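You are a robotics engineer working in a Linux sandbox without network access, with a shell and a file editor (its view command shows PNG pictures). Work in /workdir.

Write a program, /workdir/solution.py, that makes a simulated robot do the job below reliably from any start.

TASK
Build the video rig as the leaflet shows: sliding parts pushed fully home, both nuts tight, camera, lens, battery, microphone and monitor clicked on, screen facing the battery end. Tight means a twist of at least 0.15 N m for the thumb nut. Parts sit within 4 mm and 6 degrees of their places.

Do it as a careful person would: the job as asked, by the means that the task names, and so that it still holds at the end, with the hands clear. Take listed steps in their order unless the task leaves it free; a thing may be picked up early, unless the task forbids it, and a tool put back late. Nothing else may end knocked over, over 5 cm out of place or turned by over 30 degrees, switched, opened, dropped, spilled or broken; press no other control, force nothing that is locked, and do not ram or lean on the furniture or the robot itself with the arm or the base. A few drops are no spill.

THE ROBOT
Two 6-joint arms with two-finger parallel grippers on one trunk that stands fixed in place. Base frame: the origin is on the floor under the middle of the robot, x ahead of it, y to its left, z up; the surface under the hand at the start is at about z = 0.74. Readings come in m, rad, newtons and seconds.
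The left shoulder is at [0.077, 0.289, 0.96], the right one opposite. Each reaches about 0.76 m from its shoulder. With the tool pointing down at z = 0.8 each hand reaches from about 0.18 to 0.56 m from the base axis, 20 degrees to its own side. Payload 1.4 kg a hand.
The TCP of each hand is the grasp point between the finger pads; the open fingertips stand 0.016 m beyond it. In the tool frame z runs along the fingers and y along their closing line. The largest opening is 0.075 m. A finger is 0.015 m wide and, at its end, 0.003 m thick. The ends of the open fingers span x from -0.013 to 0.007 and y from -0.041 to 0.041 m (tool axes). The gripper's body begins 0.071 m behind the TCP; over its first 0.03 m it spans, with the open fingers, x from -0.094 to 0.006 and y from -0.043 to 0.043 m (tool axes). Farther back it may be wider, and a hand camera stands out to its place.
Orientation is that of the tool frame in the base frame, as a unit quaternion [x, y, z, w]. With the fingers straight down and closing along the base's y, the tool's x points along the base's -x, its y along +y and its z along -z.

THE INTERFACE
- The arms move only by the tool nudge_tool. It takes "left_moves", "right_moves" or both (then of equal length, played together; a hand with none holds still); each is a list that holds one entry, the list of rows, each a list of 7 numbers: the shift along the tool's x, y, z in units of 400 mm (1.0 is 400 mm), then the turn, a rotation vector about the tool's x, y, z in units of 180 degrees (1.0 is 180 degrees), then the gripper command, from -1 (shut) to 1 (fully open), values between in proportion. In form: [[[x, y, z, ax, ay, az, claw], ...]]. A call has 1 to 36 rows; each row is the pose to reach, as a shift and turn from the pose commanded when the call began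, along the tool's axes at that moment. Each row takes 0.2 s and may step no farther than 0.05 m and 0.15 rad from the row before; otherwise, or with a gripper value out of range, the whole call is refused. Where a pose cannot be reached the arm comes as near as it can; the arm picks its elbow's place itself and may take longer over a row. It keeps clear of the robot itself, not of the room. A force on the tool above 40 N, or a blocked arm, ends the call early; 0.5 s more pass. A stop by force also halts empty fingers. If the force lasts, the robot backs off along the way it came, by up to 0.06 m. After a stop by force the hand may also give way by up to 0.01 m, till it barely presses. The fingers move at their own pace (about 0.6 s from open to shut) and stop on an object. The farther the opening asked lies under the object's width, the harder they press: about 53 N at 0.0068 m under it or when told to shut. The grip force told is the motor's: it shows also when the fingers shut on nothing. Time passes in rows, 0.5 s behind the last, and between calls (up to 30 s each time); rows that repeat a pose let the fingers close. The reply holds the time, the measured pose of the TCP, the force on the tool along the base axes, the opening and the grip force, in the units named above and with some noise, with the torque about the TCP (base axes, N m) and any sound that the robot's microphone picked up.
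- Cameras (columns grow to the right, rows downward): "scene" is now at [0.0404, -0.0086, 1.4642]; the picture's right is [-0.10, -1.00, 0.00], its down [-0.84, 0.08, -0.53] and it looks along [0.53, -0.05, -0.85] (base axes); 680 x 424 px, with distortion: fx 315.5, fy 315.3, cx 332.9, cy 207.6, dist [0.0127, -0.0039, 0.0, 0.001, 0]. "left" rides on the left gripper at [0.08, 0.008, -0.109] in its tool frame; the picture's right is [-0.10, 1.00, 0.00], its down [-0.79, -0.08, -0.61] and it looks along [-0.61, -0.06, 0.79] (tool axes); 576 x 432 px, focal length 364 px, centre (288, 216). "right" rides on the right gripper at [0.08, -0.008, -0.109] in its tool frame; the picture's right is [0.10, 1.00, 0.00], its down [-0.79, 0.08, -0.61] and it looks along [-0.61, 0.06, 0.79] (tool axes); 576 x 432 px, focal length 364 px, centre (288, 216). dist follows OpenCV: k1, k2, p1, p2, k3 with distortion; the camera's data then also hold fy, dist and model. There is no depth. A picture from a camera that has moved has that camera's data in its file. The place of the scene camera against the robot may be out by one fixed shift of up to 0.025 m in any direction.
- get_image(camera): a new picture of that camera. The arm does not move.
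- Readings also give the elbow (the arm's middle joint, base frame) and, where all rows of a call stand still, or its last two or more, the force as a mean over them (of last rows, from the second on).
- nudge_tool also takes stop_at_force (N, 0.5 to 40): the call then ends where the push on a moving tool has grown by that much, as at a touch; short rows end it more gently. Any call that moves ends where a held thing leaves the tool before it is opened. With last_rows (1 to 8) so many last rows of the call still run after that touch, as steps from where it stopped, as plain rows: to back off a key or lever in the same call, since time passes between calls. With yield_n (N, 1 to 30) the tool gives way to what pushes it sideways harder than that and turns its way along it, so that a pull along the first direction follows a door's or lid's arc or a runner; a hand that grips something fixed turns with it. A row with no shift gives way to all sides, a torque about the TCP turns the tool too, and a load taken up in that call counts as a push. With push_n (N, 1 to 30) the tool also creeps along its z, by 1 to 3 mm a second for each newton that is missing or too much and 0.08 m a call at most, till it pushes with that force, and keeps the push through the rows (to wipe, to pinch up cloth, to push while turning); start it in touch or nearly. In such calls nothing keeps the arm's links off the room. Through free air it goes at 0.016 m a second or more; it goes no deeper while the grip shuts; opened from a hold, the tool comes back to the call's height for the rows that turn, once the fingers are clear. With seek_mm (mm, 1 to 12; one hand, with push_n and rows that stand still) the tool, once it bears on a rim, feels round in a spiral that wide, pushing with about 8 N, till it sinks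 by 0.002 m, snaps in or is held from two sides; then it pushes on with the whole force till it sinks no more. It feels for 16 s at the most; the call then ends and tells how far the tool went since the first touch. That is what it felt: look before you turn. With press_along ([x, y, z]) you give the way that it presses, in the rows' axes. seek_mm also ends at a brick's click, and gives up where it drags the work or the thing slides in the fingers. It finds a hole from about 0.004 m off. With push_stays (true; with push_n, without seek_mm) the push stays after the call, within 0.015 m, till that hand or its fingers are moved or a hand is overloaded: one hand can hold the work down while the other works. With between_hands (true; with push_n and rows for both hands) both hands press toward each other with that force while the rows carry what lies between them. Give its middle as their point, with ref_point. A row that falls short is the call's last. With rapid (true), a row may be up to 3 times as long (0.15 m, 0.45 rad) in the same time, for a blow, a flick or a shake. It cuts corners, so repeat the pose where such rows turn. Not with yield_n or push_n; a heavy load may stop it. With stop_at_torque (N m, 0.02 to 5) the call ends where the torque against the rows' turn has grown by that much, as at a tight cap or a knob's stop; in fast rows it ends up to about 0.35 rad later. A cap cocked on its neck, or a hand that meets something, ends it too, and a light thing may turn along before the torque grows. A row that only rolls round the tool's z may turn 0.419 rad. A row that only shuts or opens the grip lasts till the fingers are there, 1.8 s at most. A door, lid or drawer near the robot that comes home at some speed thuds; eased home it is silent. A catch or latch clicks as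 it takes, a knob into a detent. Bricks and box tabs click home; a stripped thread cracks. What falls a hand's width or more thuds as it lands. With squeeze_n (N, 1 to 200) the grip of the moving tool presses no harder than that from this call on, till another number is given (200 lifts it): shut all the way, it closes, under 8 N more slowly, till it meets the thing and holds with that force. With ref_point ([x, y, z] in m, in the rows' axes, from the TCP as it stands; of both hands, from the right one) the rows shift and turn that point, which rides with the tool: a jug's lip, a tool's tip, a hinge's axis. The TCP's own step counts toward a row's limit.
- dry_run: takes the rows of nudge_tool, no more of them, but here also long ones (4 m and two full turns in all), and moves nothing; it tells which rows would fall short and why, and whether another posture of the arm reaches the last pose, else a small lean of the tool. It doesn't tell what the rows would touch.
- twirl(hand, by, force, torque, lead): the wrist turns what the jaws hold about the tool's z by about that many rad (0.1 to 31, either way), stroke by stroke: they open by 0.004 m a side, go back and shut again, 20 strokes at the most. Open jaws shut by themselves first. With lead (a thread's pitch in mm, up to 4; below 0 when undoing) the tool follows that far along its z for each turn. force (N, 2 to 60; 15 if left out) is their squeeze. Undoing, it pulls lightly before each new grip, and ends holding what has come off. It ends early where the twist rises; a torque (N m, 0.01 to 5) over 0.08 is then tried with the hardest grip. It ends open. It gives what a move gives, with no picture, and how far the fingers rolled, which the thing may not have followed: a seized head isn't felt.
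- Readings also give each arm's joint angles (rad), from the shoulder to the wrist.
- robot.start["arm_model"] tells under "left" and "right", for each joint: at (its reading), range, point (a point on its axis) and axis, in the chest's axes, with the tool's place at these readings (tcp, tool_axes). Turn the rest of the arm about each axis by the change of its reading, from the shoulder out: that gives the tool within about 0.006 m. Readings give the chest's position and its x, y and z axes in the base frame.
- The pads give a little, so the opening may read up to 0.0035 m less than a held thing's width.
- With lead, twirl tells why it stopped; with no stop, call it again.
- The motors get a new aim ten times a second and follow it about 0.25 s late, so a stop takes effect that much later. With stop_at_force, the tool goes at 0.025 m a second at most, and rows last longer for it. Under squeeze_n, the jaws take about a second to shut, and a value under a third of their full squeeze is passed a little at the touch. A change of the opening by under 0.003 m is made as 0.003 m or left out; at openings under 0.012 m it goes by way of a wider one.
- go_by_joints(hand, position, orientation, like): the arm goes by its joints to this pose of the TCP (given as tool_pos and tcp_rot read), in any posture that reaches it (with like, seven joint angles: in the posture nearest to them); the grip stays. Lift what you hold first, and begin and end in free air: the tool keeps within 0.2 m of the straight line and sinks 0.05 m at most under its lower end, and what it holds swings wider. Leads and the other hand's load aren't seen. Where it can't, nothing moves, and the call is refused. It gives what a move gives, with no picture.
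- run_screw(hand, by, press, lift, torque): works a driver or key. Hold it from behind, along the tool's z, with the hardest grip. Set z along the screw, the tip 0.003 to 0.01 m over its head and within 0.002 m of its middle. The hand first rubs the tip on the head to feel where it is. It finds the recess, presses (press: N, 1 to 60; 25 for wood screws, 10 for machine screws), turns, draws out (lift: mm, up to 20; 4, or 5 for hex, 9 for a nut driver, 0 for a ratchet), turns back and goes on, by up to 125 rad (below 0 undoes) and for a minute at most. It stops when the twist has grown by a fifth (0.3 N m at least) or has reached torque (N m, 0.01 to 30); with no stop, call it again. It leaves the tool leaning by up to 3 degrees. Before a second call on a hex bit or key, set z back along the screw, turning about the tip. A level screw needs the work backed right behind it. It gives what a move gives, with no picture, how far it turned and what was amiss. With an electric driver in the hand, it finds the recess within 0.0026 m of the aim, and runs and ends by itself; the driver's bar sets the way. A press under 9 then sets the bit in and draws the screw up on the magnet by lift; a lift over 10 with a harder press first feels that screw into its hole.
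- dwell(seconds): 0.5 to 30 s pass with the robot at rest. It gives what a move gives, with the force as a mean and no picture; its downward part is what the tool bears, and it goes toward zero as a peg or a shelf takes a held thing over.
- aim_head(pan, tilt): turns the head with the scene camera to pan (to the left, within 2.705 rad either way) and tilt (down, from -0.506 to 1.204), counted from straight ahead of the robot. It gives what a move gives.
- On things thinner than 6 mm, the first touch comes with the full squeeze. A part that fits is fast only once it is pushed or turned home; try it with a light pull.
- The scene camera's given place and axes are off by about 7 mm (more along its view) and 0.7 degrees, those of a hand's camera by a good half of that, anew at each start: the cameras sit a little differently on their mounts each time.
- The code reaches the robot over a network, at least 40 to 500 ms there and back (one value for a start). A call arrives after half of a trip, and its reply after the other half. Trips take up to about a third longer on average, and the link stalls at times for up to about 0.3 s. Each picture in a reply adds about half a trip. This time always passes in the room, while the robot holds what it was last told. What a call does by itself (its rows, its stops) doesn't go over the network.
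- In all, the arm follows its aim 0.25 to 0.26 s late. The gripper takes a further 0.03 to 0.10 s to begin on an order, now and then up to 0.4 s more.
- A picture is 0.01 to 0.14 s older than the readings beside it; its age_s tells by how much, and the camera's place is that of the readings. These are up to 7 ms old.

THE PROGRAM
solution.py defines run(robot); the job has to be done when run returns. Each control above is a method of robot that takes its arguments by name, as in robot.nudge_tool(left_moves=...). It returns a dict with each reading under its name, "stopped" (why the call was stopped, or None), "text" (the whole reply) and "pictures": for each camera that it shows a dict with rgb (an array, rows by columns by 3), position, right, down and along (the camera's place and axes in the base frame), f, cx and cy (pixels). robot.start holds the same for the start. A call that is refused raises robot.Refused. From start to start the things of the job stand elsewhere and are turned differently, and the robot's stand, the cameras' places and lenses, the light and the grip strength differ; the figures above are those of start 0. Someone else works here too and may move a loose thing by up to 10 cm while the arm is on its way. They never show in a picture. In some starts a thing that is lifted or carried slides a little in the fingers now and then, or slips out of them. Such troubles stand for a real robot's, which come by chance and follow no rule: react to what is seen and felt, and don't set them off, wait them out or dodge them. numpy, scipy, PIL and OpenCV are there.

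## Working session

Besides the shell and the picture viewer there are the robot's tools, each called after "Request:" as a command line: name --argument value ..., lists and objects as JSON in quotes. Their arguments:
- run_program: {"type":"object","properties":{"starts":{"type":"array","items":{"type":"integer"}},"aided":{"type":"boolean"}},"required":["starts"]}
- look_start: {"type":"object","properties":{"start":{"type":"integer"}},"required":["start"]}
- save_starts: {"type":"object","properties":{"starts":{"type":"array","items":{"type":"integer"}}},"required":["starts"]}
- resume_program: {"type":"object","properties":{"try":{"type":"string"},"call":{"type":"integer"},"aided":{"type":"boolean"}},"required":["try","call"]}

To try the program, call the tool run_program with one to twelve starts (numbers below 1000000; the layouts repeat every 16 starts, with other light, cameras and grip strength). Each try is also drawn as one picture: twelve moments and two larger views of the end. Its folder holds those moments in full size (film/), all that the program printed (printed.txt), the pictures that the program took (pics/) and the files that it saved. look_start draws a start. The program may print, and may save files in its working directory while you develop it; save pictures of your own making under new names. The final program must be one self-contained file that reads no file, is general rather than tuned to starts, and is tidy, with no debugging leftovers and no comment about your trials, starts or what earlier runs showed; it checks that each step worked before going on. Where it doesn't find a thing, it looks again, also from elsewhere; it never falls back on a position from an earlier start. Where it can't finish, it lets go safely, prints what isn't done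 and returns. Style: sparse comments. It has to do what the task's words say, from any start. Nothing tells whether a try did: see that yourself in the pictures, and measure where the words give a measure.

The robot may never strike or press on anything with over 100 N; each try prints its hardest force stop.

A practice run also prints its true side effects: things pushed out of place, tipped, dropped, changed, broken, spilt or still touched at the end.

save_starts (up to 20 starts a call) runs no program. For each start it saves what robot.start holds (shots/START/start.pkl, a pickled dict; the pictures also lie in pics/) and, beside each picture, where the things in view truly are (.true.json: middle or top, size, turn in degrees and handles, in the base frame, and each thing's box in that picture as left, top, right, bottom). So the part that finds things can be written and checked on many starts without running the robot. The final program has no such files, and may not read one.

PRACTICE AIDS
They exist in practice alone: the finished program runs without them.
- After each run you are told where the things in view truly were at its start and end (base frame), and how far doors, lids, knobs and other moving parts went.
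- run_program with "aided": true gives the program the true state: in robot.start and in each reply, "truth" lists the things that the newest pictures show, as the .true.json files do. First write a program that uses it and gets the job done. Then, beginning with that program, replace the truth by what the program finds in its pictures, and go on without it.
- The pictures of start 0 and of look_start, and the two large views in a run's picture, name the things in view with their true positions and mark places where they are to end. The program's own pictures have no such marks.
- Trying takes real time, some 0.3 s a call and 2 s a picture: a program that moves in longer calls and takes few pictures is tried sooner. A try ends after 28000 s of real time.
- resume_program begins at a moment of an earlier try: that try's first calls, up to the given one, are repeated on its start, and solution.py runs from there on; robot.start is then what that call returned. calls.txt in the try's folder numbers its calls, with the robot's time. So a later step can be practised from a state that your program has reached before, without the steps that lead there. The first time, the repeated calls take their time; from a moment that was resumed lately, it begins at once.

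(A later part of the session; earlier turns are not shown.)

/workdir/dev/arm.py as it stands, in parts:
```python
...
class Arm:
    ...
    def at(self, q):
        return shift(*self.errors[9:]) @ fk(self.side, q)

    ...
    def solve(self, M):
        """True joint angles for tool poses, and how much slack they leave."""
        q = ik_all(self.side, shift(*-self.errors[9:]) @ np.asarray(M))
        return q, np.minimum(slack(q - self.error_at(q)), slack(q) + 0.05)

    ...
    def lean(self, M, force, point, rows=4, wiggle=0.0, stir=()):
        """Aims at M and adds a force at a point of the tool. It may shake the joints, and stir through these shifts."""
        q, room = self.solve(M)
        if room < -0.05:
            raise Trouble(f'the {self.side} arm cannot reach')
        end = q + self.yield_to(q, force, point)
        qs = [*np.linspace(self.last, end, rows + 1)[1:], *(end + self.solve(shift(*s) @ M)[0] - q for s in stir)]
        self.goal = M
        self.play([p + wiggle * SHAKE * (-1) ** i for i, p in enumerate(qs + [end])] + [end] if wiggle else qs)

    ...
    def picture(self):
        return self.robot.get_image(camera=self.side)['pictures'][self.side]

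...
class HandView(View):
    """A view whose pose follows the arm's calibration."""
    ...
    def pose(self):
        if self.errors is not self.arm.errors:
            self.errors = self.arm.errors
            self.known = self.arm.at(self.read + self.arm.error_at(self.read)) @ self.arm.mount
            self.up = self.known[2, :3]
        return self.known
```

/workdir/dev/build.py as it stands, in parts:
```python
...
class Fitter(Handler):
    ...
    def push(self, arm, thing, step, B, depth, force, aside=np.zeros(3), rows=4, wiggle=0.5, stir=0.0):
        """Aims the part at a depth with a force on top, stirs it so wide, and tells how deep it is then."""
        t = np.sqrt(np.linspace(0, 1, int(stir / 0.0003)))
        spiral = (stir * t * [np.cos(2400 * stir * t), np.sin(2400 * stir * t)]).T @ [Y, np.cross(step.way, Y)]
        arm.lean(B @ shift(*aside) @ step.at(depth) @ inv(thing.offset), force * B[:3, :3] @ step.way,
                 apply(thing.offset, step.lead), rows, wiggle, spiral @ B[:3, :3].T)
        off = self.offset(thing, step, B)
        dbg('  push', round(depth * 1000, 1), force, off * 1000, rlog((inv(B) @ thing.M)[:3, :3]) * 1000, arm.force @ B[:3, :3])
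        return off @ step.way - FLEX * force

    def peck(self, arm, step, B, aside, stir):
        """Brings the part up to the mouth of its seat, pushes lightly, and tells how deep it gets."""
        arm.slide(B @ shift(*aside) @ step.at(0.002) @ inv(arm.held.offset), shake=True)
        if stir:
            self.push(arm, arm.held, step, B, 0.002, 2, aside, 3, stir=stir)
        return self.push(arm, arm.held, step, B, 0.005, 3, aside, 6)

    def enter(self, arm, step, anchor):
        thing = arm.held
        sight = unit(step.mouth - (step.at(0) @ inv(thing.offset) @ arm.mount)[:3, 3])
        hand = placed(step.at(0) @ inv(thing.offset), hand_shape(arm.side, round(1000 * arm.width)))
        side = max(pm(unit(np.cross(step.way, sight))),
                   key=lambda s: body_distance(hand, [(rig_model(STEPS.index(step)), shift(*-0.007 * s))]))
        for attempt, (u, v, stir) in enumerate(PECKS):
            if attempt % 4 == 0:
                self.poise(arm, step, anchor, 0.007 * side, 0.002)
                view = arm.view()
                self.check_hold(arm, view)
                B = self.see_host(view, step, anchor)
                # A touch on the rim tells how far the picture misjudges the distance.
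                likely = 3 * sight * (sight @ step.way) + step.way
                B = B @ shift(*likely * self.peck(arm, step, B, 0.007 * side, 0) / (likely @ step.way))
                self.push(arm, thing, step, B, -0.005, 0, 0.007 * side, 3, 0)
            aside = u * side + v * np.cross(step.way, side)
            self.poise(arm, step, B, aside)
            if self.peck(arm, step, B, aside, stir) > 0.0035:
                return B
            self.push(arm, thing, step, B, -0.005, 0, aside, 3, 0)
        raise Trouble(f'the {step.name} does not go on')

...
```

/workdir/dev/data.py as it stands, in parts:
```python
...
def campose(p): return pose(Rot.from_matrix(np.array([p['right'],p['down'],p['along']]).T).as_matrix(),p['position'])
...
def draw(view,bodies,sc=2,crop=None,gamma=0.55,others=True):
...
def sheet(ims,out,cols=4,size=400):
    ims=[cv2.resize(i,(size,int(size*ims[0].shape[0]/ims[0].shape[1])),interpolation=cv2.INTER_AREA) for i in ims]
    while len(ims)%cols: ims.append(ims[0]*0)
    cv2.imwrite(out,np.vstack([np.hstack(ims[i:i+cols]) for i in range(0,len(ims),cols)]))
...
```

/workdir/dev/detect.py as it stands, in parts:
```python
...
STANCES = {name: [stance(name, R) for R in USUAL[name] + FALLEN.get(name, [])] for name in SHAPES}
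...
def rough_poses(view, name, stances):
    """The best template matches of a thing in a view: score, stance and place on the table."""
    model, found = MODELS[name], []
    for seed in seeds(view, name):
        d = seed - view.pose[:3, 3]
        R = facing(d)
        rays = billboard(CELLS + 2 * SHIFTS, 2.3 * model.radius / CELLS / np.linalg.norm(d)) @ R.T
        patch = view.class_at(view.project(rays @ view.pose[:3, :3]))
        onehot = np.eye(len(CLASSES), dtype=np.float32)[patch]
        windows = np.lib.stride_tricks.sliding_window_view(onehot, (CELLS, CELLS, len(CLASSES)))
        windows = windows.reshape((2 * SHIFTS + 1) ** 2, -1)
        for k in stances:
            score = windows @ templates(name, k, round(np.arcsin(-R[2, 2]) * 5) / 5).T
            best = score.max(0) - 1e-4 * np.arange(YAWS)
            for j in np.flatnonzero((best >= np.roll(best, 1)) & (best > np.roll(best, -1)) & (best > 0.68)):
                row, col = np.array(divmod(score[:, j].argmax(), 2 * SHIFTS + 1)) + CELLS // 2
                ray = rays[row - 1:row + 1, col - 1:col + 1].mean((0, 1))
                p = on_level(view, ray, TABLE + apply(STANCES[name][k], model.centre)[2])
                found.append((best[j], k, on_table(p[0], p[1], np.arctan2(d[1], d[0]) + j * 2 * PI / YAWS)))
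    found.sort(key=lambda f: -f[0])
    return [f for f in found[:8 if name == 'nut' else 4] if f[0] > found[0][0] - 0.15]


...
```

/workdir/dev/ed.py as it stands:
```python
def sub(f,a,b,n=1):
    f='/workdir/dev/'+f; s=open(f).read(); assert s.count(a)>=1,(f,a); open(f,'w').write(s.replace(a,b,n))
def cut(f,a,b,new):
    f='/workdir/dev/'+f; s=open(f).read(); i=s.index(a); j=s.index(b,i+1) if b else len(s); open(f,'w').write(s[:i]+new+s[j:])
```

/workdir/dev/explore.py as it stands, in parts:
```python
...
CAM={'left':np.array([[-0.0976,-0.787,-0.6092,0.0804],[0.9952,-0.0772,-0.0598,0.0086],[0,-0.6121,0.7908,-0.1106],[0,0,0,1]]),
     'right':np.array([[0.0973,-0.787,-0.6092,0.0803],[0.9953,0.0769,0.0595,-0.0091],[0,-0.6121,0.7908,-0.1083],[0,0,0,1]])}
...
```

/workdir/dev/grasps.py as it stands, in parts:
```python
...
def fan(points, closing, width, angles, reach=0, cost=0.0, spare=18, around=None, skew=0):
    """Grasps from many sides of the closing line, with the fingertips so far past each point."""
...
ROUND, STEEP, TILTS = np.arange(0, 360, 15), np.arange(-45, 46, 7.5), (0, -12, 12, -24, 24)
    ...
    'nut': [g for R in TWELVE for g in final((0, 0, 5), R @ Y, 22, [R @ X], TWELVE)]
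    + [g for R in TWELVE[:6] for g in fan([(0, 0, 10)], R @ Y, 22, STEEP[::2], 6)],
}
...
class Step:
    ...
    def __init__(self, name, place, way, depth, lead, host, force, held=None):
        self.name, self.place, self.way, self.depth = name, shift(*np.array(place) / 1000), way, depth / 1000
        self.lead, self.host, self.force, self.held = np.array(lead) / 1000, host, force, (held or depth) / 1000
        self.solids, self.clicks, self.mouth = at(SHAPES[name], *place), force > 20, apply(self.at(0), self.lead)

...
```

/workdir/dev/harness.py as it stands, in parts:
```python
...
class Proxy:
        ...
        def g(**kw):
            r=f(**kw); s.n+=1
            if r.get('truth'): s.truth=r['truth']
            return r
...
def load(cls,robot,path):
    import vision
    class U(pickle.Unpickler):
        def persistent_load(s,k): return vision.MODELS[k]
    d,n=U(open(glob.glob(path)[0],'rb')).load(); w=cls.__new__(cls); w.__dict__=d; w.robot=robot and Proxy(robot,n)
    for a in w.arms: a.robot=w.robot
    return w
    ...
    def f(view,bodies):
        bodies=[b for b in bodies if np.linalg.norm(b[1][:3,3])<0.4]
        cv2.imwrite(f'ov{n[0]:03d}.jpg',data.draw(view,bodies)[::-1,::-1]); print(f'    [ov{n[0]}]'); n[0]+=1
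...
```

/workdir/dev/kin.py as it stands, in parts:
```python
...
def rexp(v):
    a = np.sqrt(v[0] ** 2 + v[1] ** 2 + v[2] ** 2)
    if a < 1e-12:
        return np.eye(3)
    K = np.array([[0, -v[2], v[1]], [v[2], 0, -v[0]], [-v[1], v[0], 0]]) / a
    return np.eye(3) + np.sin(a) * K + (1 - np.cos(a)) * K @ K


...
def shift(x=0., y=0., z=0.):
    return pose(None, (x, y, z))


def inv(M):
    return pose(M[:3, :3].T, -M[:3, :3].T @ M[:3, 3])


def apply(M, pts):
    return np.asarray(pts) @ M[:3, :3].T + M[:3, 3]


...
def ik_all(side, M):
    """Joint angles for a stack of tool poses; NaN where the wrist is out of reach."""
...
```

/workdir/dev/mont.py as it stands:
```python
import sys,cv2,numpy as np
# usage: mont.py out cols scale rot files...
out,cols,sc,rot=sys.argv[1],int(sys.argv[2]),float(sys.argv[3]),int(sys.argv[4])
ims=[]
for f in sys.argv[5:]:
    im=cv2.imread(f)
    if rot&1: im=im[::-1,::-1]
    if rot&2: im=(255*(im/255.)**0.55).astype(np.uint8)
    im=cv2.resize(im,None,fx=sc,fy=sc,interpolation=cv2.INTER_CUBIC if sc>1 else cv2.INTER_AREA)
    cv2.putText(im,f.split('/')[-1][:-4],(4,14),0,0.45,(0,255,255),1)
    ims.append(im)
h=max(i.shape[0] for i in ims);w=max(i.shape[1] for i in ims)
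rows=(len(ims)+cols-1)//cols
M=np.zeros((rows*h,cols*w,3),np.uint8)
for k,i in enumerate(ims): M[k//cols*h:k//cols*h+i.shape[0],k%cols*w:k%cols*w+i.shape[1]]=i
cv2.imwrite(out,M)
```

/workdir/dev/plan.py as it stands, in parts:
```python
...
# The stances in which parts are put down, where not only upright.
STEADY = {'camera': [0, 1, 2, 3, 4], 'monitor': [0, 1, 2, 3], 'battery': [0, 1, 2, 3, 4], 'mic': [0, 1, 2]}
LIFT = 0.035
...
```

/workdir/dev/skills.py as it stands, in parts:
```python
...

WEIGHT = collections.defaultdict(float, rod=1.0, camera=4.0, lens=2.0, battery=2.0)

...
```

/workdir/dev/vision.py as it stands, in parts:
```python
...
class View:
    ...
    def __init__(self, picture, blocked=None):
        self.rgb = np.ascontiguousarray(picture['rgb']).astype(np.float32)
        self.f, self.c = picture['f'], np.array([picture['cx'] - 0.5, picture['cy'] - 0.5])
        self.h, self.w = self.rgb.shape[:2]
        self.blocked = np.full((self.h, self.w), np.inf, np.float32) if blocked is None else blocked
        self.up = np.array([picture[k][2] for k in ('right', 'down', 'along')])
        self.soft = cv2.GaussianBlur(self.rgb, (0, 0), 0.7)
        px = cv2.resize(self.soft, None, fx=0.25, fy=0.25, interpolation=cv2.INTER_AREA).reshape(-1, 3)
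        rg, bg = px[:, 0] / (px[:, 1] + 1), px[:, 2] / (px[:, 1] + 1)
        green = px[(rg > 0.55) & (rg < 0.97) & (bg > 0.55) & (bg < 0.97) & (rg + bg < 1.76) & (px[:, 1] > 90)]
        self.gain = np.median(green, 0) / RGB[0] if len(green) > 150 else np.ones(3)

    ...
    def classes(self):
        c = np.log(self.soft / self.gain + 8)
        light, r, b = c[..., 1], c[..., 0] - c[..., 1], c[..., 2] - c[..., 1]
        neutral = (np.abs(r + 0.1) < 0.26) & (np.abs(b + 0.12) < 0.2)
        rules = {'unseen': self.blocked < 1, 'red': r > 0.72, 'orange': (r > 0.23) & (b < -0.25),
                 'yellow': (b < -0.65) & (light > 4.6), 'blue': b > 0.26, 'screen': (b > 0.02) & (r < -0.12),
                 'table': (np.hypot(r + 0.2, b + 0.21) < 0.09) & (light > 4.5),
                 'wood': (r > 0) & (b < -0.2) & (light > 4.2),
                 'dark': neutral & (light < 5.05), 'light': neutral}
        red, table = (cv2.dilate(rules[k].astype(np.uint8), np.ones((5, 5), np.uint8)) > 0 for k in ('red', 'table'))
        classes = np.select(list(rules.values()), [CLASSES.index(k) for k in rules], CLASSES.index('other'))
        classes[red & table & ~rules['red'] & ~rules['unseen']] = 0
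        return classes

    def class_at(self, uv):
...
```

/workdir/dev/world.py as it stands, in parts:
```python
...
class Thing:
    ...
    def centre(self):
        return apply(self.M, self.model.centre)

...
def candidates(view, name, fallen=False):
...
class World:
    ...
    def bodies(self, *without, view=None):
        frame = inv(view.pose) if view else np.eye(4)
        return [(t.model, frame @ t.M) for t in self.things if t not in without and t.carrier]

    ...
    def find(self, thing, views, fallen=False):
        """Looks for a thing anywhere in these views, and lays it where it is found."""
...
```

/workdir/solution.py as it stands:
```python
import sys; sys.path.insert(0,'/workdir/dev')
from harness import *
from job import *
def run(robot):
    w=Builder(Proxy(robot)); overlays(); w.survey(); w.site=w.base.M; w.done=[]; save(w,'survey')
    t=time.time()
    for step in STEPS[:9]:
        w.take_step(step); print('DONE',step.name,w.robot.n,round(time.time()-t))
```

Request:
run_program --starts '[4]' --aided true

```text
start 4: the program crashed; ended at 845 s after 364 calls; force stops 0; side effects: none; picture: runs/030_start4/film.png
truly, at the start (base frame, m): rig base middle [0.379, 0.08, 0.769], turned -85.0 degrees; support rod middle [0.238, 0.434, 0.759], turned 155.0 degrees; support rod middle [0.284, 0.413, 0.759], turned 155.0 degrees; focus unit middle [0.463, 0.334, 0.774], turned 43.0 degrees; matte box middle [0.241, 0.656, 0.794], turned -69.0 degrees; filter frame middle [0.507, 0.586, 0.795], turned -81.0 degrees; top plate middle [0.557, -0.323, 0.749], turned 98.0 degrees; box camera middle [0.292, -0.359, 0.769], turned -19.0 degrees; camera lens middle [0.236, 0.152, 0.77], turned 151.0 degrees; rig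 battery middle [0.409, -0.087, 0.756], turned 19.0 degrees; thumb nut middle [0.271, -0.077, 0.748], turned 29.0 degrees; thumb nut middle [0.23, 0.034, 0.748], turned -156.0 degrees; camera microphone middle [0.284, -0.245, 0.755], turned 0.0 degrees; camera monitor middle [0.644, -0.128, 0.752], turned -172.0 degrees; lens rest middle [0.24, 0.155, 0.746], turned -119.0 degrees; rod rest middle [0.261, 0.424, 0.749], turned -115.0 degrees
truly, at the end (base frame, m): rig base middle [0.379, 0.08, 0.769], turned -85.0 degrees; support rod middle [0.339, 0.189, 0.771], turned -88.0 degrees; support rod middle [0.399, 0.194, 0.771], turned -88.0 degrees; focus unit middle [0.356, 0.169, 0.792], turned -85.0 degrees; matte box middle [0.241, 0.656, 0.794], turned -69.0 degrees; filter frame middle [0.507, 0.586, 0.795], turned -81.0 degrees; top plate middle [0.557, -0.323, 0.749], turned 98.0 degrees; box camera middle [0.266, -0.105, 0.784], turned -34.0 degrees; camera lens middle [0.236, 0.152, 0.77], turned 151.0 degrees; rig battery middle [0.409, -0.087, 0.756], turned 19.0 degrees; thumb nut middle [0.324, -0.022, 0.75], turned 145.0 degrees; thumb nut middle [0.23, 0.034, 0.748], turned -156.0 degrees; camera microphone middle [0.284, -0.245, 0.755], turned 0.0 degrees; camera monitor middle [0.644, -0.128, 0.752], turned -172.0 degrees; lens rest middle [0.24, 0.155, 0.746], turned -119.0 degrees; rod rest middle [0.261, 0.424, 0.749], turned -114.0 degrees
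/0.84 0.76/0.84 0.76/0.84 513 [ 0.1 -0.1 -0.1  2.4 -6.5 -0.6]
  down [ 0.6  0.2  3.1 -0.4 -0.8 -0.5]
  see camera 0.68 1.00 [-1.5 -0.8  3.4 -8.3 15.8 -2.3] [-0.023]
camera camera left 0.0 False
  see camera 0.68 1.00 [ -3.6  -2.8   5.3 -15.7  -0.2  -6.2] [-0.013]
  grip camera 57.8 58.0 [-0.6  0.1 -0.3]
  weight 5.3
  hold camera 0.76/0.84 0.76/0.84 0.76/0.84 513 [-0.5  0.1  0.1 -0.1 -5.7  7. ]
  vantage [(np.float64(1.12), (0.06, 0, 0.01)), (np.float64(1.17), (-0.12, 0, 0.01))] [np.float64(1.4)]
TROUBLE the left arm stopped in row 7 (left hand): the held thing left the tool; the commanded pose is now the measured one
  LOST camera [ 277.1 -109.7  871.8]
  also moved nut
  found camera [272.9 -96.1 769. ] was [ 278.3 -113.   783.7] [ 0. -1.  0.]
camera camera right 4.0 [ 470.4 -231.7  785. ]
  see camera 0.39 0.99 [ 0.7 -3.4 -7.  -8.8  2.4  2. ] [0.0]
    [ov19]
  see camera 0.40 1.00 [ 0.2 -2.5 -3.3  2.4  1.4  2.8] [0.0]
    [ov20]
  see camera 0.40 1.00 [ 0.1 -2.2 -1.3  4.3  0.7  0.9] [0.0]
    [ov21]
  grip camera 57.8 70.0 [-0.5  0.1  0.4]
TROUBLE the grip on the camera failed
camera camera left 4.3 [521.8 344.7 769. ]
  see camera 0.25 1.00 [ -0.5  -3.6  -6.2 -15.9  11.5  18.5] [-0.032]
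    [ov22]
TROUBLE the camera is not where it was
  also moved nut
  found camera [274.4 -91.1 769. ] was [ 271.  -100.6  769. ] [ 0. -1.  0.]
camera camera right 4.3 [ 470.4 -231.6  769. ]
  see camera 0.31 0.96 [  1.7  -1.9 -12.4 -10.2  15.9  36.4] [-0.037]
    [ov23]
  see camera 0.31 0.99 [-5.1 -2.2 -0.9 -8.  -4.6 30.4] [-0.03]
    [ov24]
  see camera 0.31 1.00 [-5.3 -1.7 -0.8 -7.4 -2.3 33.9] [-0.029]
    [ov25]
  grip camera 57.8 70.0 [ 0.1 -0.1  0.6]
TROUBLE the grip on the camera failed
Traceback (most recent call last):
  File "solution.py", line 8, in run
    w.take_step(step); print('DONE',step.name,w.robot.n,round(time.time()-t))
    ~~~~~~~~~~~^^^^^^
  File "/workdir/dev/job.py", line 107, in take_step
    if self.advance(step, keep_out):
       ~~~~~~~~~~~~^^^^^^^^^^^^^^^^
  File "/workdir/dev/job.py", line 89, in advance
    self.pick(arm, thing, leg.grasp)
    ~~~~~~~~~^^^^^^^^^^^^^^^^^^^^^^^
  File "/workdir/dev/skills.py", line 74, in pick
    raise Trouble(f'the grip on the {thing.name} failed')
arm.Trouble: the grip on the camera failed
```

```bash
cd /workdir; cat > dev/p.sh <<'E'
#!/bin/bash
# p.sh run-prefix [grep -v pattern]
grep -vE "${2:-push|host|vantage|\[ov}" /workdir/runs/$1*/printed.txt | cut -c1-${W:-130}
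E
chmod +x dev/p.sh; dev/p.sh 030 'push|host|vantage|\[ov|hold|rig' | head -75; python dev/mont.py tmp/m.png 2 0.6 1 runs/030_start4/ov019.jpg runs/030_start4/ov022.jpg
```

```text
[ck survey call 38]
rod rod left 0.0 False
  see rod 0.67 0.55 [-1.9 -4.2  0.3 -2.7  0.5 -3. ] []
  grip rod 13.7 15.0 [0.3 0.2 0.8]
  weight 1.9
  fitted 0.64 154 0.57 0.83 0.61 depth 45.4 of 65.0 [ 0.1  0.3 -0.2 -2.  -2.2 -4.9]
  fitted 0.65 338 0.57 0.85 0.55 depth 65.0 of 65.0 [-0.   0.4 -0.  -0.8 -0.8 -0.5]
DONE rod 80 180
rod rod left 0.0 False
  see rod 0.56 0.55 [-2.9 -5.2  0.5 -3.3  4.   0.8] []
  see rod 0.54 0.56 [ 0.1  0.1 -0.1  0.   0.7 -2.6] []
  grip rod 13.7 15.0 [1.3 0.3 0.4]
  weight 2.4
  fitted 0.78 467 0.63 0.86 0.60 depth 45.8 of 65.0 [ 0.   0.3 -0.1 -0.  -2.1 -5.7]
  fitted 0.79 524 0.67 0.90 0.51 depth 65.0 of 65.0 [ 0.   0.1 -0.1  0.1 -1.2 -4.4]
DONE rod 127 356
focus focus left 0.9 False
  see focus 0.72 0.80 [-1.   2.5 -0.7 -0.4 -1.7  2.3] []
  grip focus 24.5 24.8 [-0.6  0.1  1. ]
  weight 2.0
TROUBLE the focus does not go on
  down [-1.7  1.8 -1.  14.2  7.7 -2.3]
  see focus 0.69 0.74 [-0.2  1.6 -0.5 -3.3  4.2  0.1] []
focus focus left 0.0 False
  see focus 0.73 0.86 [ 0.7 -1.3 -1.4  1.8  0.1 -1.8] []
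  grip focus 24.5 24.8 [0.2 0.1 0.3]
  weight 3.1
  fitted 0.73 658 0.71 0.85 0.88 depth 117.2 of 135.0 [-1.3  0.5 -0.7  3.2 -9.3 -6. ]
  fitted 0.74 652 0.69 0.83 0.81 depth 134.4 of 135.0 [ -0.6   0.5  -0.9   9.  -12.6  -3.7]
DONE focus 263 1047
  see camera 0.77 0.80 [-2.7  4.1  3.5 -0.4 -6.  -9.2] [0.0]
  see camera 0.78 0.80 [-2.   3.8  2.9 -0.4 -5.5 -9.4] [0.0]
  grip camera 54.9 55.7 [-0.9 -0.5 -0. ]
  weight 7.5
  down [0.4 2.  0.5 6.  4.5 6.9]
  see camera 0.54 0.77 [-0.6  1.5  1.2 -0.1 18.2  4.3] [-0.0]
  see camera 0.62 1.00 [ 0.4 -2.5  0.2 -3.2  4.2 -2.5] [-0.029]
  grip camera 57.8 58.0 [-0.4  0.1 -0.4]
  weight 6.7
  down [ 0.6  0.2  3.1 -0.4 -0.8 -0.5]
  see camera 0.68 1.00 [-1.5 -0.8  3.4 -8.3 15.8 -2.3] [-0.023]
camera camera left 0.0 False
  see camera 0.68 1.00 [ -3.6  -2.8   5.3 -15.7  -0.2  -6.2] [-0.013]
  grip camera 57.8 58.0 [-0.6  0.1 -0.3]
  weight 5.3
TROUBLE the left arm stopped in row 7 (left hand): the held thing left the tool; the commanded pose is now the measured one
  LOST camera [ 277.1 -109.7  871.8]
  also moved nut
  found camera [272.9 -96.1 769. ] was [ 278.3 -113.   783.7] [ 0. -1.  0.]
  see camera 0.39 0.99 [ 0.7 -3.4 -7.  -8.8  2.4  2. ] [0.0]
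  see camera 0.40 1.00 [ 0.2 -2.5 -3.3  2.4  1.4  2.8] [0.0]
  see camera 0.40 1.00 [ 0.1 -2.2 -1.3  4.3  0.7  0.9] [0.0]
  grip camera 57.8 70.0 [-0.5  0.1  0.4]
TROUBLE the grip on the camera failed
camera camera left 4.3 [521.8 344.7 769. ]
  see camera 0.25 1.00 [ -0.5  -3.6  -6.2 -15.9  11.5  18.5] [-0.032]
TROUBLE the camera is not where it was
  also moved nut
  found camera [274.4 -91.1 769. ] was [ 271.  -100.6  769. ] [ 0. -1.  0.]
  see camera 0.31 0.96 [  1.7  -1.9 -12.4 -10.2  15.9  36.4] [-0.037]
  see camera 0.31 0.99 [-5.1 -2.2 -0.9 -8.  -4.6 30.4] [-0.03]
  see camera 0.31 1.00 [-5.3 -1.7 -0.8 -7.4 -2.3 33.9] [-0.029]
  grip camera 57.8 70.0 [ 0.1 -0.1  0.6]
TROUBLE the grip on the camera failed
Traceback (most recent call last):
  File "solution.py", line 8, in run
    w.take_step(step); print('DONE',step.name,w.robot.n,round(time.time()-t))
    ~~~~~~~~~~~^^^^^^
  File "/workdir/dev/job.py", line 107, in take_step
    if self.advance(step, keep_out):
       ~~~~~~~~~~~~^^^^^^^^^^^^^^^^
```

View /workdir/tmp/m.png

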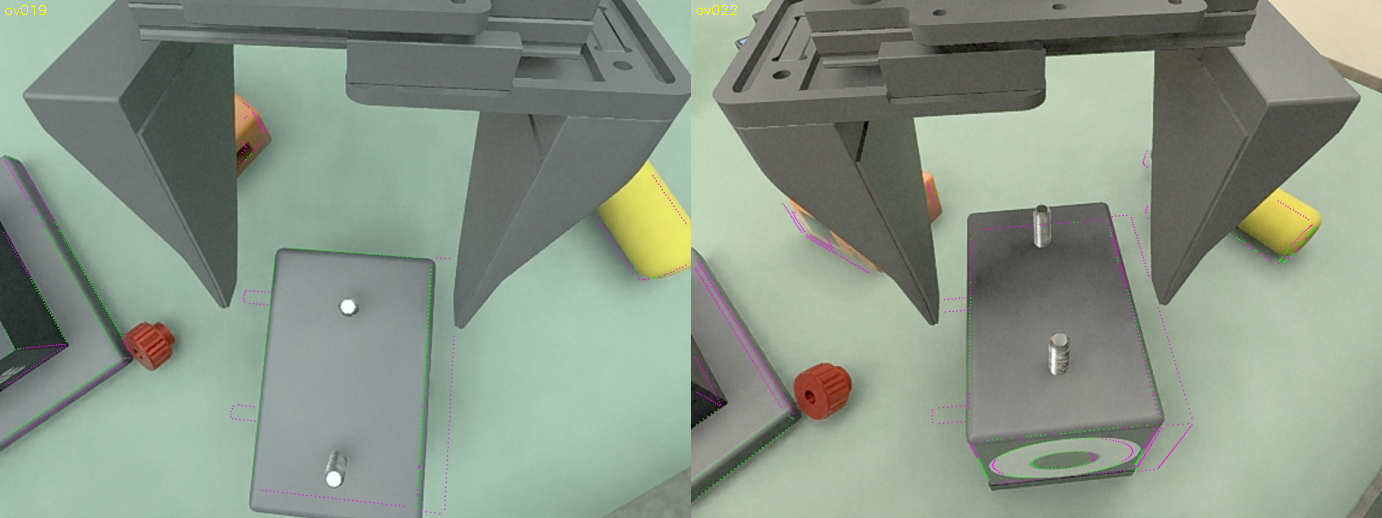

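```bash
cd /workdir; awk '/^focus focus left 0.9/,/TROUBLE/' runs/030_start4/printed.txt | grep -v "push -5" | cut -c1-130 | head -48;  awk '/^focus focus left 0.0/,/DONE/' runs/030_start4/printed.txt | grep -v "push -5" | cut -c1-130 | head -28; ls -la --time-style=full-iso runs/028_start4 | cut -c40-; nproc
```

```text
focus focus left 0.9 False
  see focus 0.72 0.80 [-1.   2.5 -0.7 -0.4 -1.7  2.3] []
  grip focus 24.5 24.8 [-0.6  0.1  1. ]
  weight 2.0
  hold focus 0.72/0.94 0.72/0.94 0.72/0.94 233 [-1.5  0.2  0.3 -1.1  2.4 -8.6]
  vantage [(np.float64(1.22), (0, -0.1, 0.05)), (np.float64(1.53), (0, -0.05, 0.05))] [np.float64(1.96)]
  hold focus 0.70/0.94 0.70/0.94 0.70/0.94 233 [-1.5  0.1  0.3 -0.5  2.4 -8.3]
  rig 0.69 0.94 700 [  3.2  -3.1   1.8 -16.6 -11.4  -1.6]
    [ov10]
  host 0.75 236 [ 0.1 -0.1  0.3 -0.5 -1.8 -0.6]
    [ov11]
  hold focus 0.70/0.94 0.70/0.94 0.70/0.94 233 [-1.6  0.1  0.3 -0.3  1.5 -8.2]
  host 0.77 226 [-1.4  0.  -0.5  0.3 -0.3  1.2]
    [ov12]
  push 5.0 3 [ 2.4 -7.9 -3.7] [-4.3  5.3 -3.5] [-4.4  0.  -0.8]
  push 2.0 2 [2.1 0.8 2. ] [9.6 0.9 8. ] [-1.6 -1.7 -0.9]
  push 5.0 3 [3.  0.8 1.8] [5.2 5.8 8.8] [-4.1 -2.5 -0.1]
  push 2.0 2 [ 1.5 -0.6  0.8] [-12.    3.8   4.9] [-1.2  1.8  1.7]
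  push 5.0 3 [ 2.4 -0.7  1. ] [-8.6  9.   8.8] [-3.2  2.4 -0. ]
  push 2.0 2 [ 0.3 -0.7 -1. ] [-11.7   8.5   2.3] [-1.4 -2.7  5.4]
  push 5.0 3 [ 1.5  0.1 -0.9] [-8.4  9.  11.9] [-1.7  0.3  4.1]
  push 2.0 2 [ 1.7 -0.2  1.7] [-3.1  3.7  3.6] [-0.4  6.4 -1.8]
  push 5.0 3 [ 2.8 -0.3  2.1] [ 1.6  9.2 13.4] [-2.7  0.2 -2.1]
  hold focus 0.67/0.96 0.67/0.96 0.67/0.96 233 [-1.5  0.2  0.3 -2.6  2.9 -3.9]
  host 0.76 225 [-1.   0.  -0.2  0.5 -0.3  0.8]
    [ov13]
  push 5.0 3 [ 1.9 -7.6 -2.3] [-1.9  2.6 -4.3] [-4.2 -3.1 -1. ]
  push 2.0 2 [ 2.4 -0.9  1.3] [-12.1  -3.4   9.8] [-1.4  5.4  1. ]
  push 5.0 3 [ 3.6 -0.8  1.1] [-6.9  2.2 16.7] [-3.4  1.   0.9]
  push 2.0 2 [ 0.3 -5.2 -1.6] [-16.4   1.7  -1.2] [-1.5  0.7  1.7]
  push 5.0 3 [ 1.  -5.8 -2.2] [-11.    8.5  -5.6] [-5.5 -1.5 -0.2]
  push 2.0 2 [2.3 0.8 2.3] [-14.   -3.8   7.1] [-2.5 -1.9  0.8]
  push 5.0 3 [3.  2.  2.5] [-8.4  2.9  9.7] [-4.1  2.6  0.1]
TROUBLE the focus does not go on
focus focus left 0.0 False
  see focus 0.73 0.86 [ 0.7 -1.3 -1.4  1.8  0.1 -1.8] []
  grip focus 24.5 24.8 [0.2 0.1 0.3]
  weight 3.1
  hold focus 0.68/0.97 0.68/0.97 0.68/0.97 263 [-0.7  0.2 -0.2  2.6  0.6 -7.4]
  vantage [(np.float64(1.18), (0, -0.1, 0.05)), (np.float64(1.37), (-0.06, -0.1, 0.05))] [np.float64(2.46)]
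  hold focus 0.68/0.89 0.68/0.89 0.68/0.89 264 [-0.7  0.2 -0.2  3.2 -0.5 -6.3]
  rig 0.68 0.92 700 [  2.9  -1.6   1.8  -6.1 -11.9  -0.8]
    [ov14]
  host 0.77 218 [ 0.1 -0.1  0.  -0.2 -1.4 -0.2]
    [ov15]
  hold focus 0.65/0.90 0.65/0.90 0.65/0.90 263 [-0.7  0.1 -0.2  2.   0.  -5.6]
  host 0.84 217 [-1.3 -0.2 -0.5  0.2  0.8 -1. ]
    [ov16]
  push 5.0 3 [ 1.6 -6.9 -6.5] [-3.9 11.4 -2.3] [-2.8  2.9 -3.1]
  push 2.0 2 [9.9 1.5 2.9] [  8.4 -37.2   5.6] [-0.6 -0.  -2.1]
  push 5.0 3 [15.4  1.1  3. ] [  8.1 -47.2   3.7] [ 0.3  0.9 -1.8]
  push 35.4 2 [42.4  1.5  3.1] [  8.9 -34.1   4.5] [-0.4 -0.3 -1.6]
  push 61.8 2 [67.8  1.1  3.1] [  4.  -32.1   4.8] [-1.4 -0.8 -1.3]
  push 87.2 2 [93.1  1.3  2.9] [  6.1 -26.7   1.2] [-0.2  1.2 -2.3]
  push 112.5 2 [118.5   0.7   2.9] [  0.5 -27.    3.5] [-1.4 -0.6 -1.1]
  push 118.5 0 [117.9  -0.3   1.5] [ 1.3 -4.3 -0.8] [-1.5 -2.6 -0.9]
  fitted 0.73 658 0.71 0.85 0.88 depth 117.2 of 135.0 [-1.3  0.5 -0.7  3.2 -9.3 -6. ]
    [ov17]
  push 129.3 2 [134.8   1.2   4.9] [ -0.  -24.3   0.4] [-2.2 -0.7  0.3]
  push 135.0 12 [140.9   0.4   6.2] [ -5.6 -35.1   6.7] [-10.3   0.4  -1.9]
  push 127.0 0 [129.7   0.5   2.1] [-0.2 -8.9  2.1] [ 1.2  0.8 -0.2]
  fitted 0.74 652 0.69 0.83 0.81 depth 134.4 of 135.0 [ -0.6   0.5  -0.9   9.  -12.6  -3.7]

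01-03 06:19:14.216131443 +0000 .
01-03 06:27:33.776109008 +0000 ..
01-01 00:00:00.000000000 +0000 calls.txt
01-03 06:18:31.244133373 +0000 ck_focusin.pkl
01-03 06:13:44.100146268 +0000 ck_rod0.pkl
01-03 06:15:54.360140418 +0000 ck_rod1.pkl
01-03 06:19:14.204131443 +0000 film
01-01 00:00:00.000000000 +0000 film.png
01-03 06:12:19.400150072 +0000 ov000.jpg
01-03 06:12:19.468289318 +0000 ov001.jpg
01-03 06:12:27.488226684 +0000 ov002.jpg
01-03 06:14:25.656144402 +0000 ov003.jpg
01-03 06:14:25.729600118 +0000 ov004.jpg
01-03 06:14:34.864866563 +0000 ov005.jpg
01-03 06:16:36.828138511 +0000 ov006.jpg
01-03 06:16:36.912138507 +0000 ov007.jpg
01-03 06:16:47.509998646 +0000 ov008.jpg
01-03 06:16:47.219718284 +0000 pics
01-03 06:18:31.248133373 +0000 printed.txt
01-03 06:11:44.762369706 +0000 solution.py
2
```

```bash
cd /workdir; ls -l --time-style=full-iso runs/013_start*/log.pkl runs/013_start*/solution.py | cut -c30-; ls runs/030_start4/pics | grep png | tail -22 | tr '\n' ' '; cat dev/sdata.py; grep -n "CAM" dev/explore.py | head -3
```

```text
1408 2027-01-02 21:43:52.713281145 +0000 runs/013_start16/log.pkl
1006 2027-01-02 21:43:06.560539038 +0000 runs/013_start16/solution.py
2331 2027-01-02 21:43:59.917281489 +0000 runs/013_start17/log.pkl
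1006 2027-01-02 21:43:07.887867686 +0000 runs/013_start17/solution.py
7759 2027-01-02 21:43:54.697281240 +0000 runs/013_start18/log.pkl
1006 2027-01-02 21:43:08.584411844 +0000 runs/013_start18/solution.py
1714 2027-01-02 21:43:43.921280725 +0000 runs/013_start19/log.pkl
1006 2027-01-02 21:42:48.413588977 +0000 runs/013_start19/solution.py
2397 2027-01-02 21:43:50.137281022 +0000 runs/013_start20/log.pkl
1006 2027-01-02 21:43:04.655023139 +0000 runs/013_start20/solution.py
2489 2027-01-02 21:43:38.257280454 +0000 runs/013_start21/log.pkl
1006 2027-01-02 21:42:48.500628587 +0000 runs/013_start21/solution.py
8580 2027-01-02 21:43:39.641280520 +0000 runs/013_start22/log.pkl
1006 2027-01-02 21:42:49.565089713 +0000 runs/013_start22/solution.py
0865 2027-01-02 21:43:36.169280354 +0000 runs/013_start23/log.pkl
1006 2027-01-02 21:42:49.504308992 +0000 runs/013_start23/solution.py
316_right.png 319_right.png 326_right.png 328_right.png 333_right.png 335_right.png 343_right.png 347_left.png 352_left.png 361_right.png 364_right.png 366_right.png 368_right.png 370_right.png 372_right.png 385_left.png 391_right.png 393_right.png 395_right.png 397_right.png 399_right.png 401_right.png import sys; sys.path.insert(0,'/workdir/dev')
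from world import *
from data import NAMES,true_pose,draw,sheet
import pickle,glob,time
class Fake:
    def __init__(s,start): s.start=start
def survey(s,cls=World):
    st,log=pickle.load(open(glob.glob(f'/workdir/runs/01[345]_start{s}/log.pkl')[0],'rb'))
    w=cls(Fake(st)); V=[]
    for a in w.arms:
        side=a.side; L=[l for l in log if l['side']==side]
        a.mount=find_mount(side,[(View(st['pictures'][side]),0.075)]+[(View(l['pic']),l['width']) for l in L[:2]],a.mount)
        V+=[HandView(a,l['pic'],l['read'],l['width']) for l in L[:-1]]
    T={}
    for l in log:
        for t in l['truth']:
            if t['name'] in NAMES: T[t['name'],tuple(np.round(t['centre'],2))]=t
    return w,V,[true_pose(t) for t in T.values()]
def errors(w,T):
    out=[]
    for t in w.things:
        if not t.carrier: out.append(t.name+':MISSING'); continue
        c=[(np.linalg.norm(t.centre-apply(M,t.model.centre)),M) for n,M in T if n==t.name]
        if not c: out.append(t.name+':?'); continue
        d,M=min(c,key=lambda c:c[0]); a=gap(M,t.M)[1]
        if t.name in('rod','filter','battery') or 'rest' in t.name: a=min(a,gap(M@pose(rz(PI)),t.M)[1])
        if t.name=='nut': a=0
        out.append(f"{t.name[:5]}:{d*1000:.0f}/{np.degrees(a):.0f}")
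    return ' '.join(out)
if __name__=='__main__':
  for s in map(int,sys.argv[1:]):
    w,V,T=survey(s); t0=time.time()
    first=w.calibrate(V); w.things=[Thing(n) for n in KINDS]; w.take_stock(V)
    w.spots=[p for p in w.spots if p not in first]; adjust(w.arms,w.spots,3); w.map_table(V)
    print(s,round(time.time()-t0),errors(w,T)); print('   edge',round(min(w.from_edge(t.centre) for t in w.things if t.carrier),3),w.from_edge(np.array([[0.2,0],[0.4,-0.5],[0.4,0.6]])).round(2))
3:CAM={'left':np.array([[-0.0976,-0.787,-0.6092,0.0804],[0.9952,-0.0772,-0.0598,0.0086],[0,-0.6121,0.7908,-0.1106],[0,0,0,1]]),
5:for k in CAM: CAM[k][:3,:3]=Rot.from_matrix(CAM[k][:3,:3]).as_matrix()
42:        M=pose(R0@rz(roll)@rx(np.arctan(v)),eye)@inv(CAM[side])
```

```bash
cd /workdir/dev
python - <<'E'
from ed import *
sub('vision.py',"self.rgb = np.ascontiguousarray(picture['rgb']).astype(np.float32)","self.rgb = np.ascontiguousarray(picture['rgb'])")
sub('vision.py',"cv2.GaussianBlur(self.rgb, (0, 0), 0.7)","cv2.GaussianBlur(self.rgb.astype(np.float32), (0, 0), 0.7)")
sub('vision.py',"        return classes\n","        return classes.astype(np.uint8)\n")
sub('arm.py',"stir through these shifts","stir through other poses")
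sub('arm.py',"end + self.solve(shift(*s) @ M)[0] - q for s in stir","end + np.nan_to_num(self.solve(S)[0] - q) for S in stir")
cut('build.py',"        t = np.sqrt(np.linspace","        off = self.offset",'''        M, lead = B @ shift(*aside) @ step.at(depth) @ shift(*step.lead), thing.offset @ shift(*step.lead)
        axes, spiral = np.array([Y, np.cross(step.way, Y), step.way]), []
        for k, r in enumerate(stir * np.sqrt(np.linspace(0, 1, int(stir / 0.0003)))):
            rock = r * np.array([2.5 * np.sin(1.7 * k), 2.5 * np.cos(1.7 * k), 5 * np.sin(1.25 * k)]) @ axes
            spiral.append(M @ pose(rexp(rock), r * np.array([np.cos(2400 * r), np.sin(2400 * r), 0]) @ axes) @ inv(lead))
        arm.lean(M @ inv(lead), force * B[:3, :3] @ step.way, lead[:3, 3], rows, wiggle, spiral)
''')
sub('build.py',"""            if self.peck(arm, step, B, aside, stir) > 0.0035:
                return B
""","""            depth = self.peck(arm, step, B, aside, stir)
            if 0.0008 < depth < step.caught:
                depth = self.push(arm, thing, step, B, 0.005, 6, rows=2, stir=0.004)
            if depth > step.caught:
                return B
""")
sub('grasps.py',"""        self.solids, self.clicks""","""        self.caught = 0.001 if name == 'nut' else 0.004
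        self.solids, self.clicks""")
sub('grasps.py',"fan([(0, 0, 10)], R @ Y, 22, STEEP[::2], 6)","fan([(0, 0, 10)], R @ Y, 22, ROUND, 6)")
sub('plan.py',"'mic': [0, 1, 2]}","'mic': [0, 1, 2],\n          'nut': [0, 2]}")
sub('detect.py',"""    return [f for f in found[:8 if name == 'nut' else 4] if f[0] > found[0][0] - 0.15]""",
"""    ranks = [min(i / 2, sum(g[1] == f[1] for g in found[:i])) for i, f in enumerate(found)]
    return [f for f, rank in zip(found, ranks) if rank < (4 if name == 'nut' else 2) and f[0] > found[0][0] - 0.15]""")
sub('skills.py',"rod=1.0, camera=4.0, lens=2.0, battery=2.0","rod=1.5, focus=1.5, camera=6.0, lens=2.0, battery=2.0")
E
cat >> harness.py <<'E'
def picview(w,path,width=0.0):
    import json,cv2,data,explore,kin,arm as A
    side='left' if 'left' in os.path.basename(path) else 'right'
    p=json.load(open(path[:-3]+'json')); p['rgb']=cv2.imread(path)[...,::-1]
    return A.HandView(w.arms[side=='right'],p,kin.ik_all(side,data.campose(p)@kin.inv(explore.CAM[side])),width)
E
cat > ../tmp/t.py <<'E'
import sys; sys.path.insert(0,'/workdir/dev')
from harness import *
from job import *
import data
w=load(Builder,None,'/workdir/runs/030_start4/ck_survey.pkl')
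cam=w.all('camera')[0]; nut=min(w.all('nut'),key=lambda t:t.centre[1])
ims=[]
for ids in ((361,364,366),(391,393,395)):
    V=[picview(w,f'/workdir/runs/030_start4/pics/{i}_right.png') for i in ids]
    cam.carrier=nut.carrier=None
    for t in (cam,nut):
        t0=time.time()
        for v in V: print([(round(m.quality,2),[S is m.stance for S in STANCES[t.name]].index(True),*(apply(m.place,t.model.centre)[:2]*1000).round().astype(int).tolist()) for m in sorted(candidates(v,t.name,True),key=lambda m:-m.quality)[:5]].__repr__().replace('np.float64',''))
        print(w.find(t,V,True) and (t.centre*1000,t.M[2,:3]),time.time()-t0)
    ims+=[data.draw(v,w.bodies(view=v)) for v in V]
data.sheet(ims,'/workdir/tmp/m.png',3,560)
E
cd ..; export OMP_NUM_THREADS=1 OPENBLAS_NUM_THREADS=1; python tmp/t.py
```

```text
[((0.7), 0, 262, -103), ((0.38), 4, 280, -117), ((0.35), 4, 262, -105), ((0.33), 4, 273, -104), ((0.32), 3, 262, -104)]
[((0.79), 0, 266, -107), ((0.78), 0, 267, -104), ((0.44), 4, 257, -98), ((0.43), 2, 269, -102), ((0.42), 1, 269, -101)]
[((0.76), 0, 263, -104), ((0.62), 0, 263, -103), ((0.5), 1, 272, -91), ((0.5), 2, 272, -91), ((0.41), 1, 262, -106)]
(array([ 265.4, -104.2,  783.7]), array([0., 0., 1.])) 2.947629690170288
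[((0.58), 0, 219, 40), ((0.46), 1, 215, 46), ((0.43), 2, 220, 38), ((0.38), 2, 221, 39), ((0.37), 2, 222, 38)]
[((0.35), 2, 320, -23), ((0.33), 2, 319, -22), ((0.29), 0, 321, -20), ((0.28), 2, 322, -21), ((0.26), 2, 320, -21)]
[((0.63), 0, 226, 38), ((0.49), 1, 226, 41), ((0.42), 2, 226, 37), ((0.39), 2, 225, 37), ((0.39), 2, 224, 36)]
False 1.0838899612426758
[((0.54), 0, 261, -104), ((0.37), 4, 260, -105), ((0.33), 4, 273, -120), ((0.26), 1, 377, 26), ((0.25), 1, 257, -102)]
[((0.62), 0, 264, -108), ((0.55), 0, 264, -107), ((0.42), 2, 272, -92), ((0.37), 1, 272, -92), ((0.28), 1, 262, -108)]
[((0.86), 0, 263, -105), ((0.8), 0, 260, -105), ((0.38), 2, 262, -100), ((0.38), 1, 263, -100), ((0.38), 2, 257, -107)]
(array([ 264.3, -107.3,  783.7]), array([0., 0., 1.])) 2.781522274017334
[((0.32), 2, 309, -6), ((0.31), 0, 313, -10), ((0.31), 2, 313, -13), ((0.31), 2, 315, -12), ((0.3), 2, 316, -18)]
[((0.62), 0, 227, 37), ((0.44), 1, 226, 43), ((0.39), 2, 228, 36), ((0.37), 2, 225, 37), ((0.33), 2, 228, 37)]
[((0.41), 2, 319, -20), ((0.29), 2, 317, -20), ((0.27), 2, 319, -19), ((0.27), 2, 320, -22), ((0.25), 0, 318, -21)]
(array([318.3, -20.4, 750.4]), array([-1.,  0.,  0.])) 0.8146450519561768
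```

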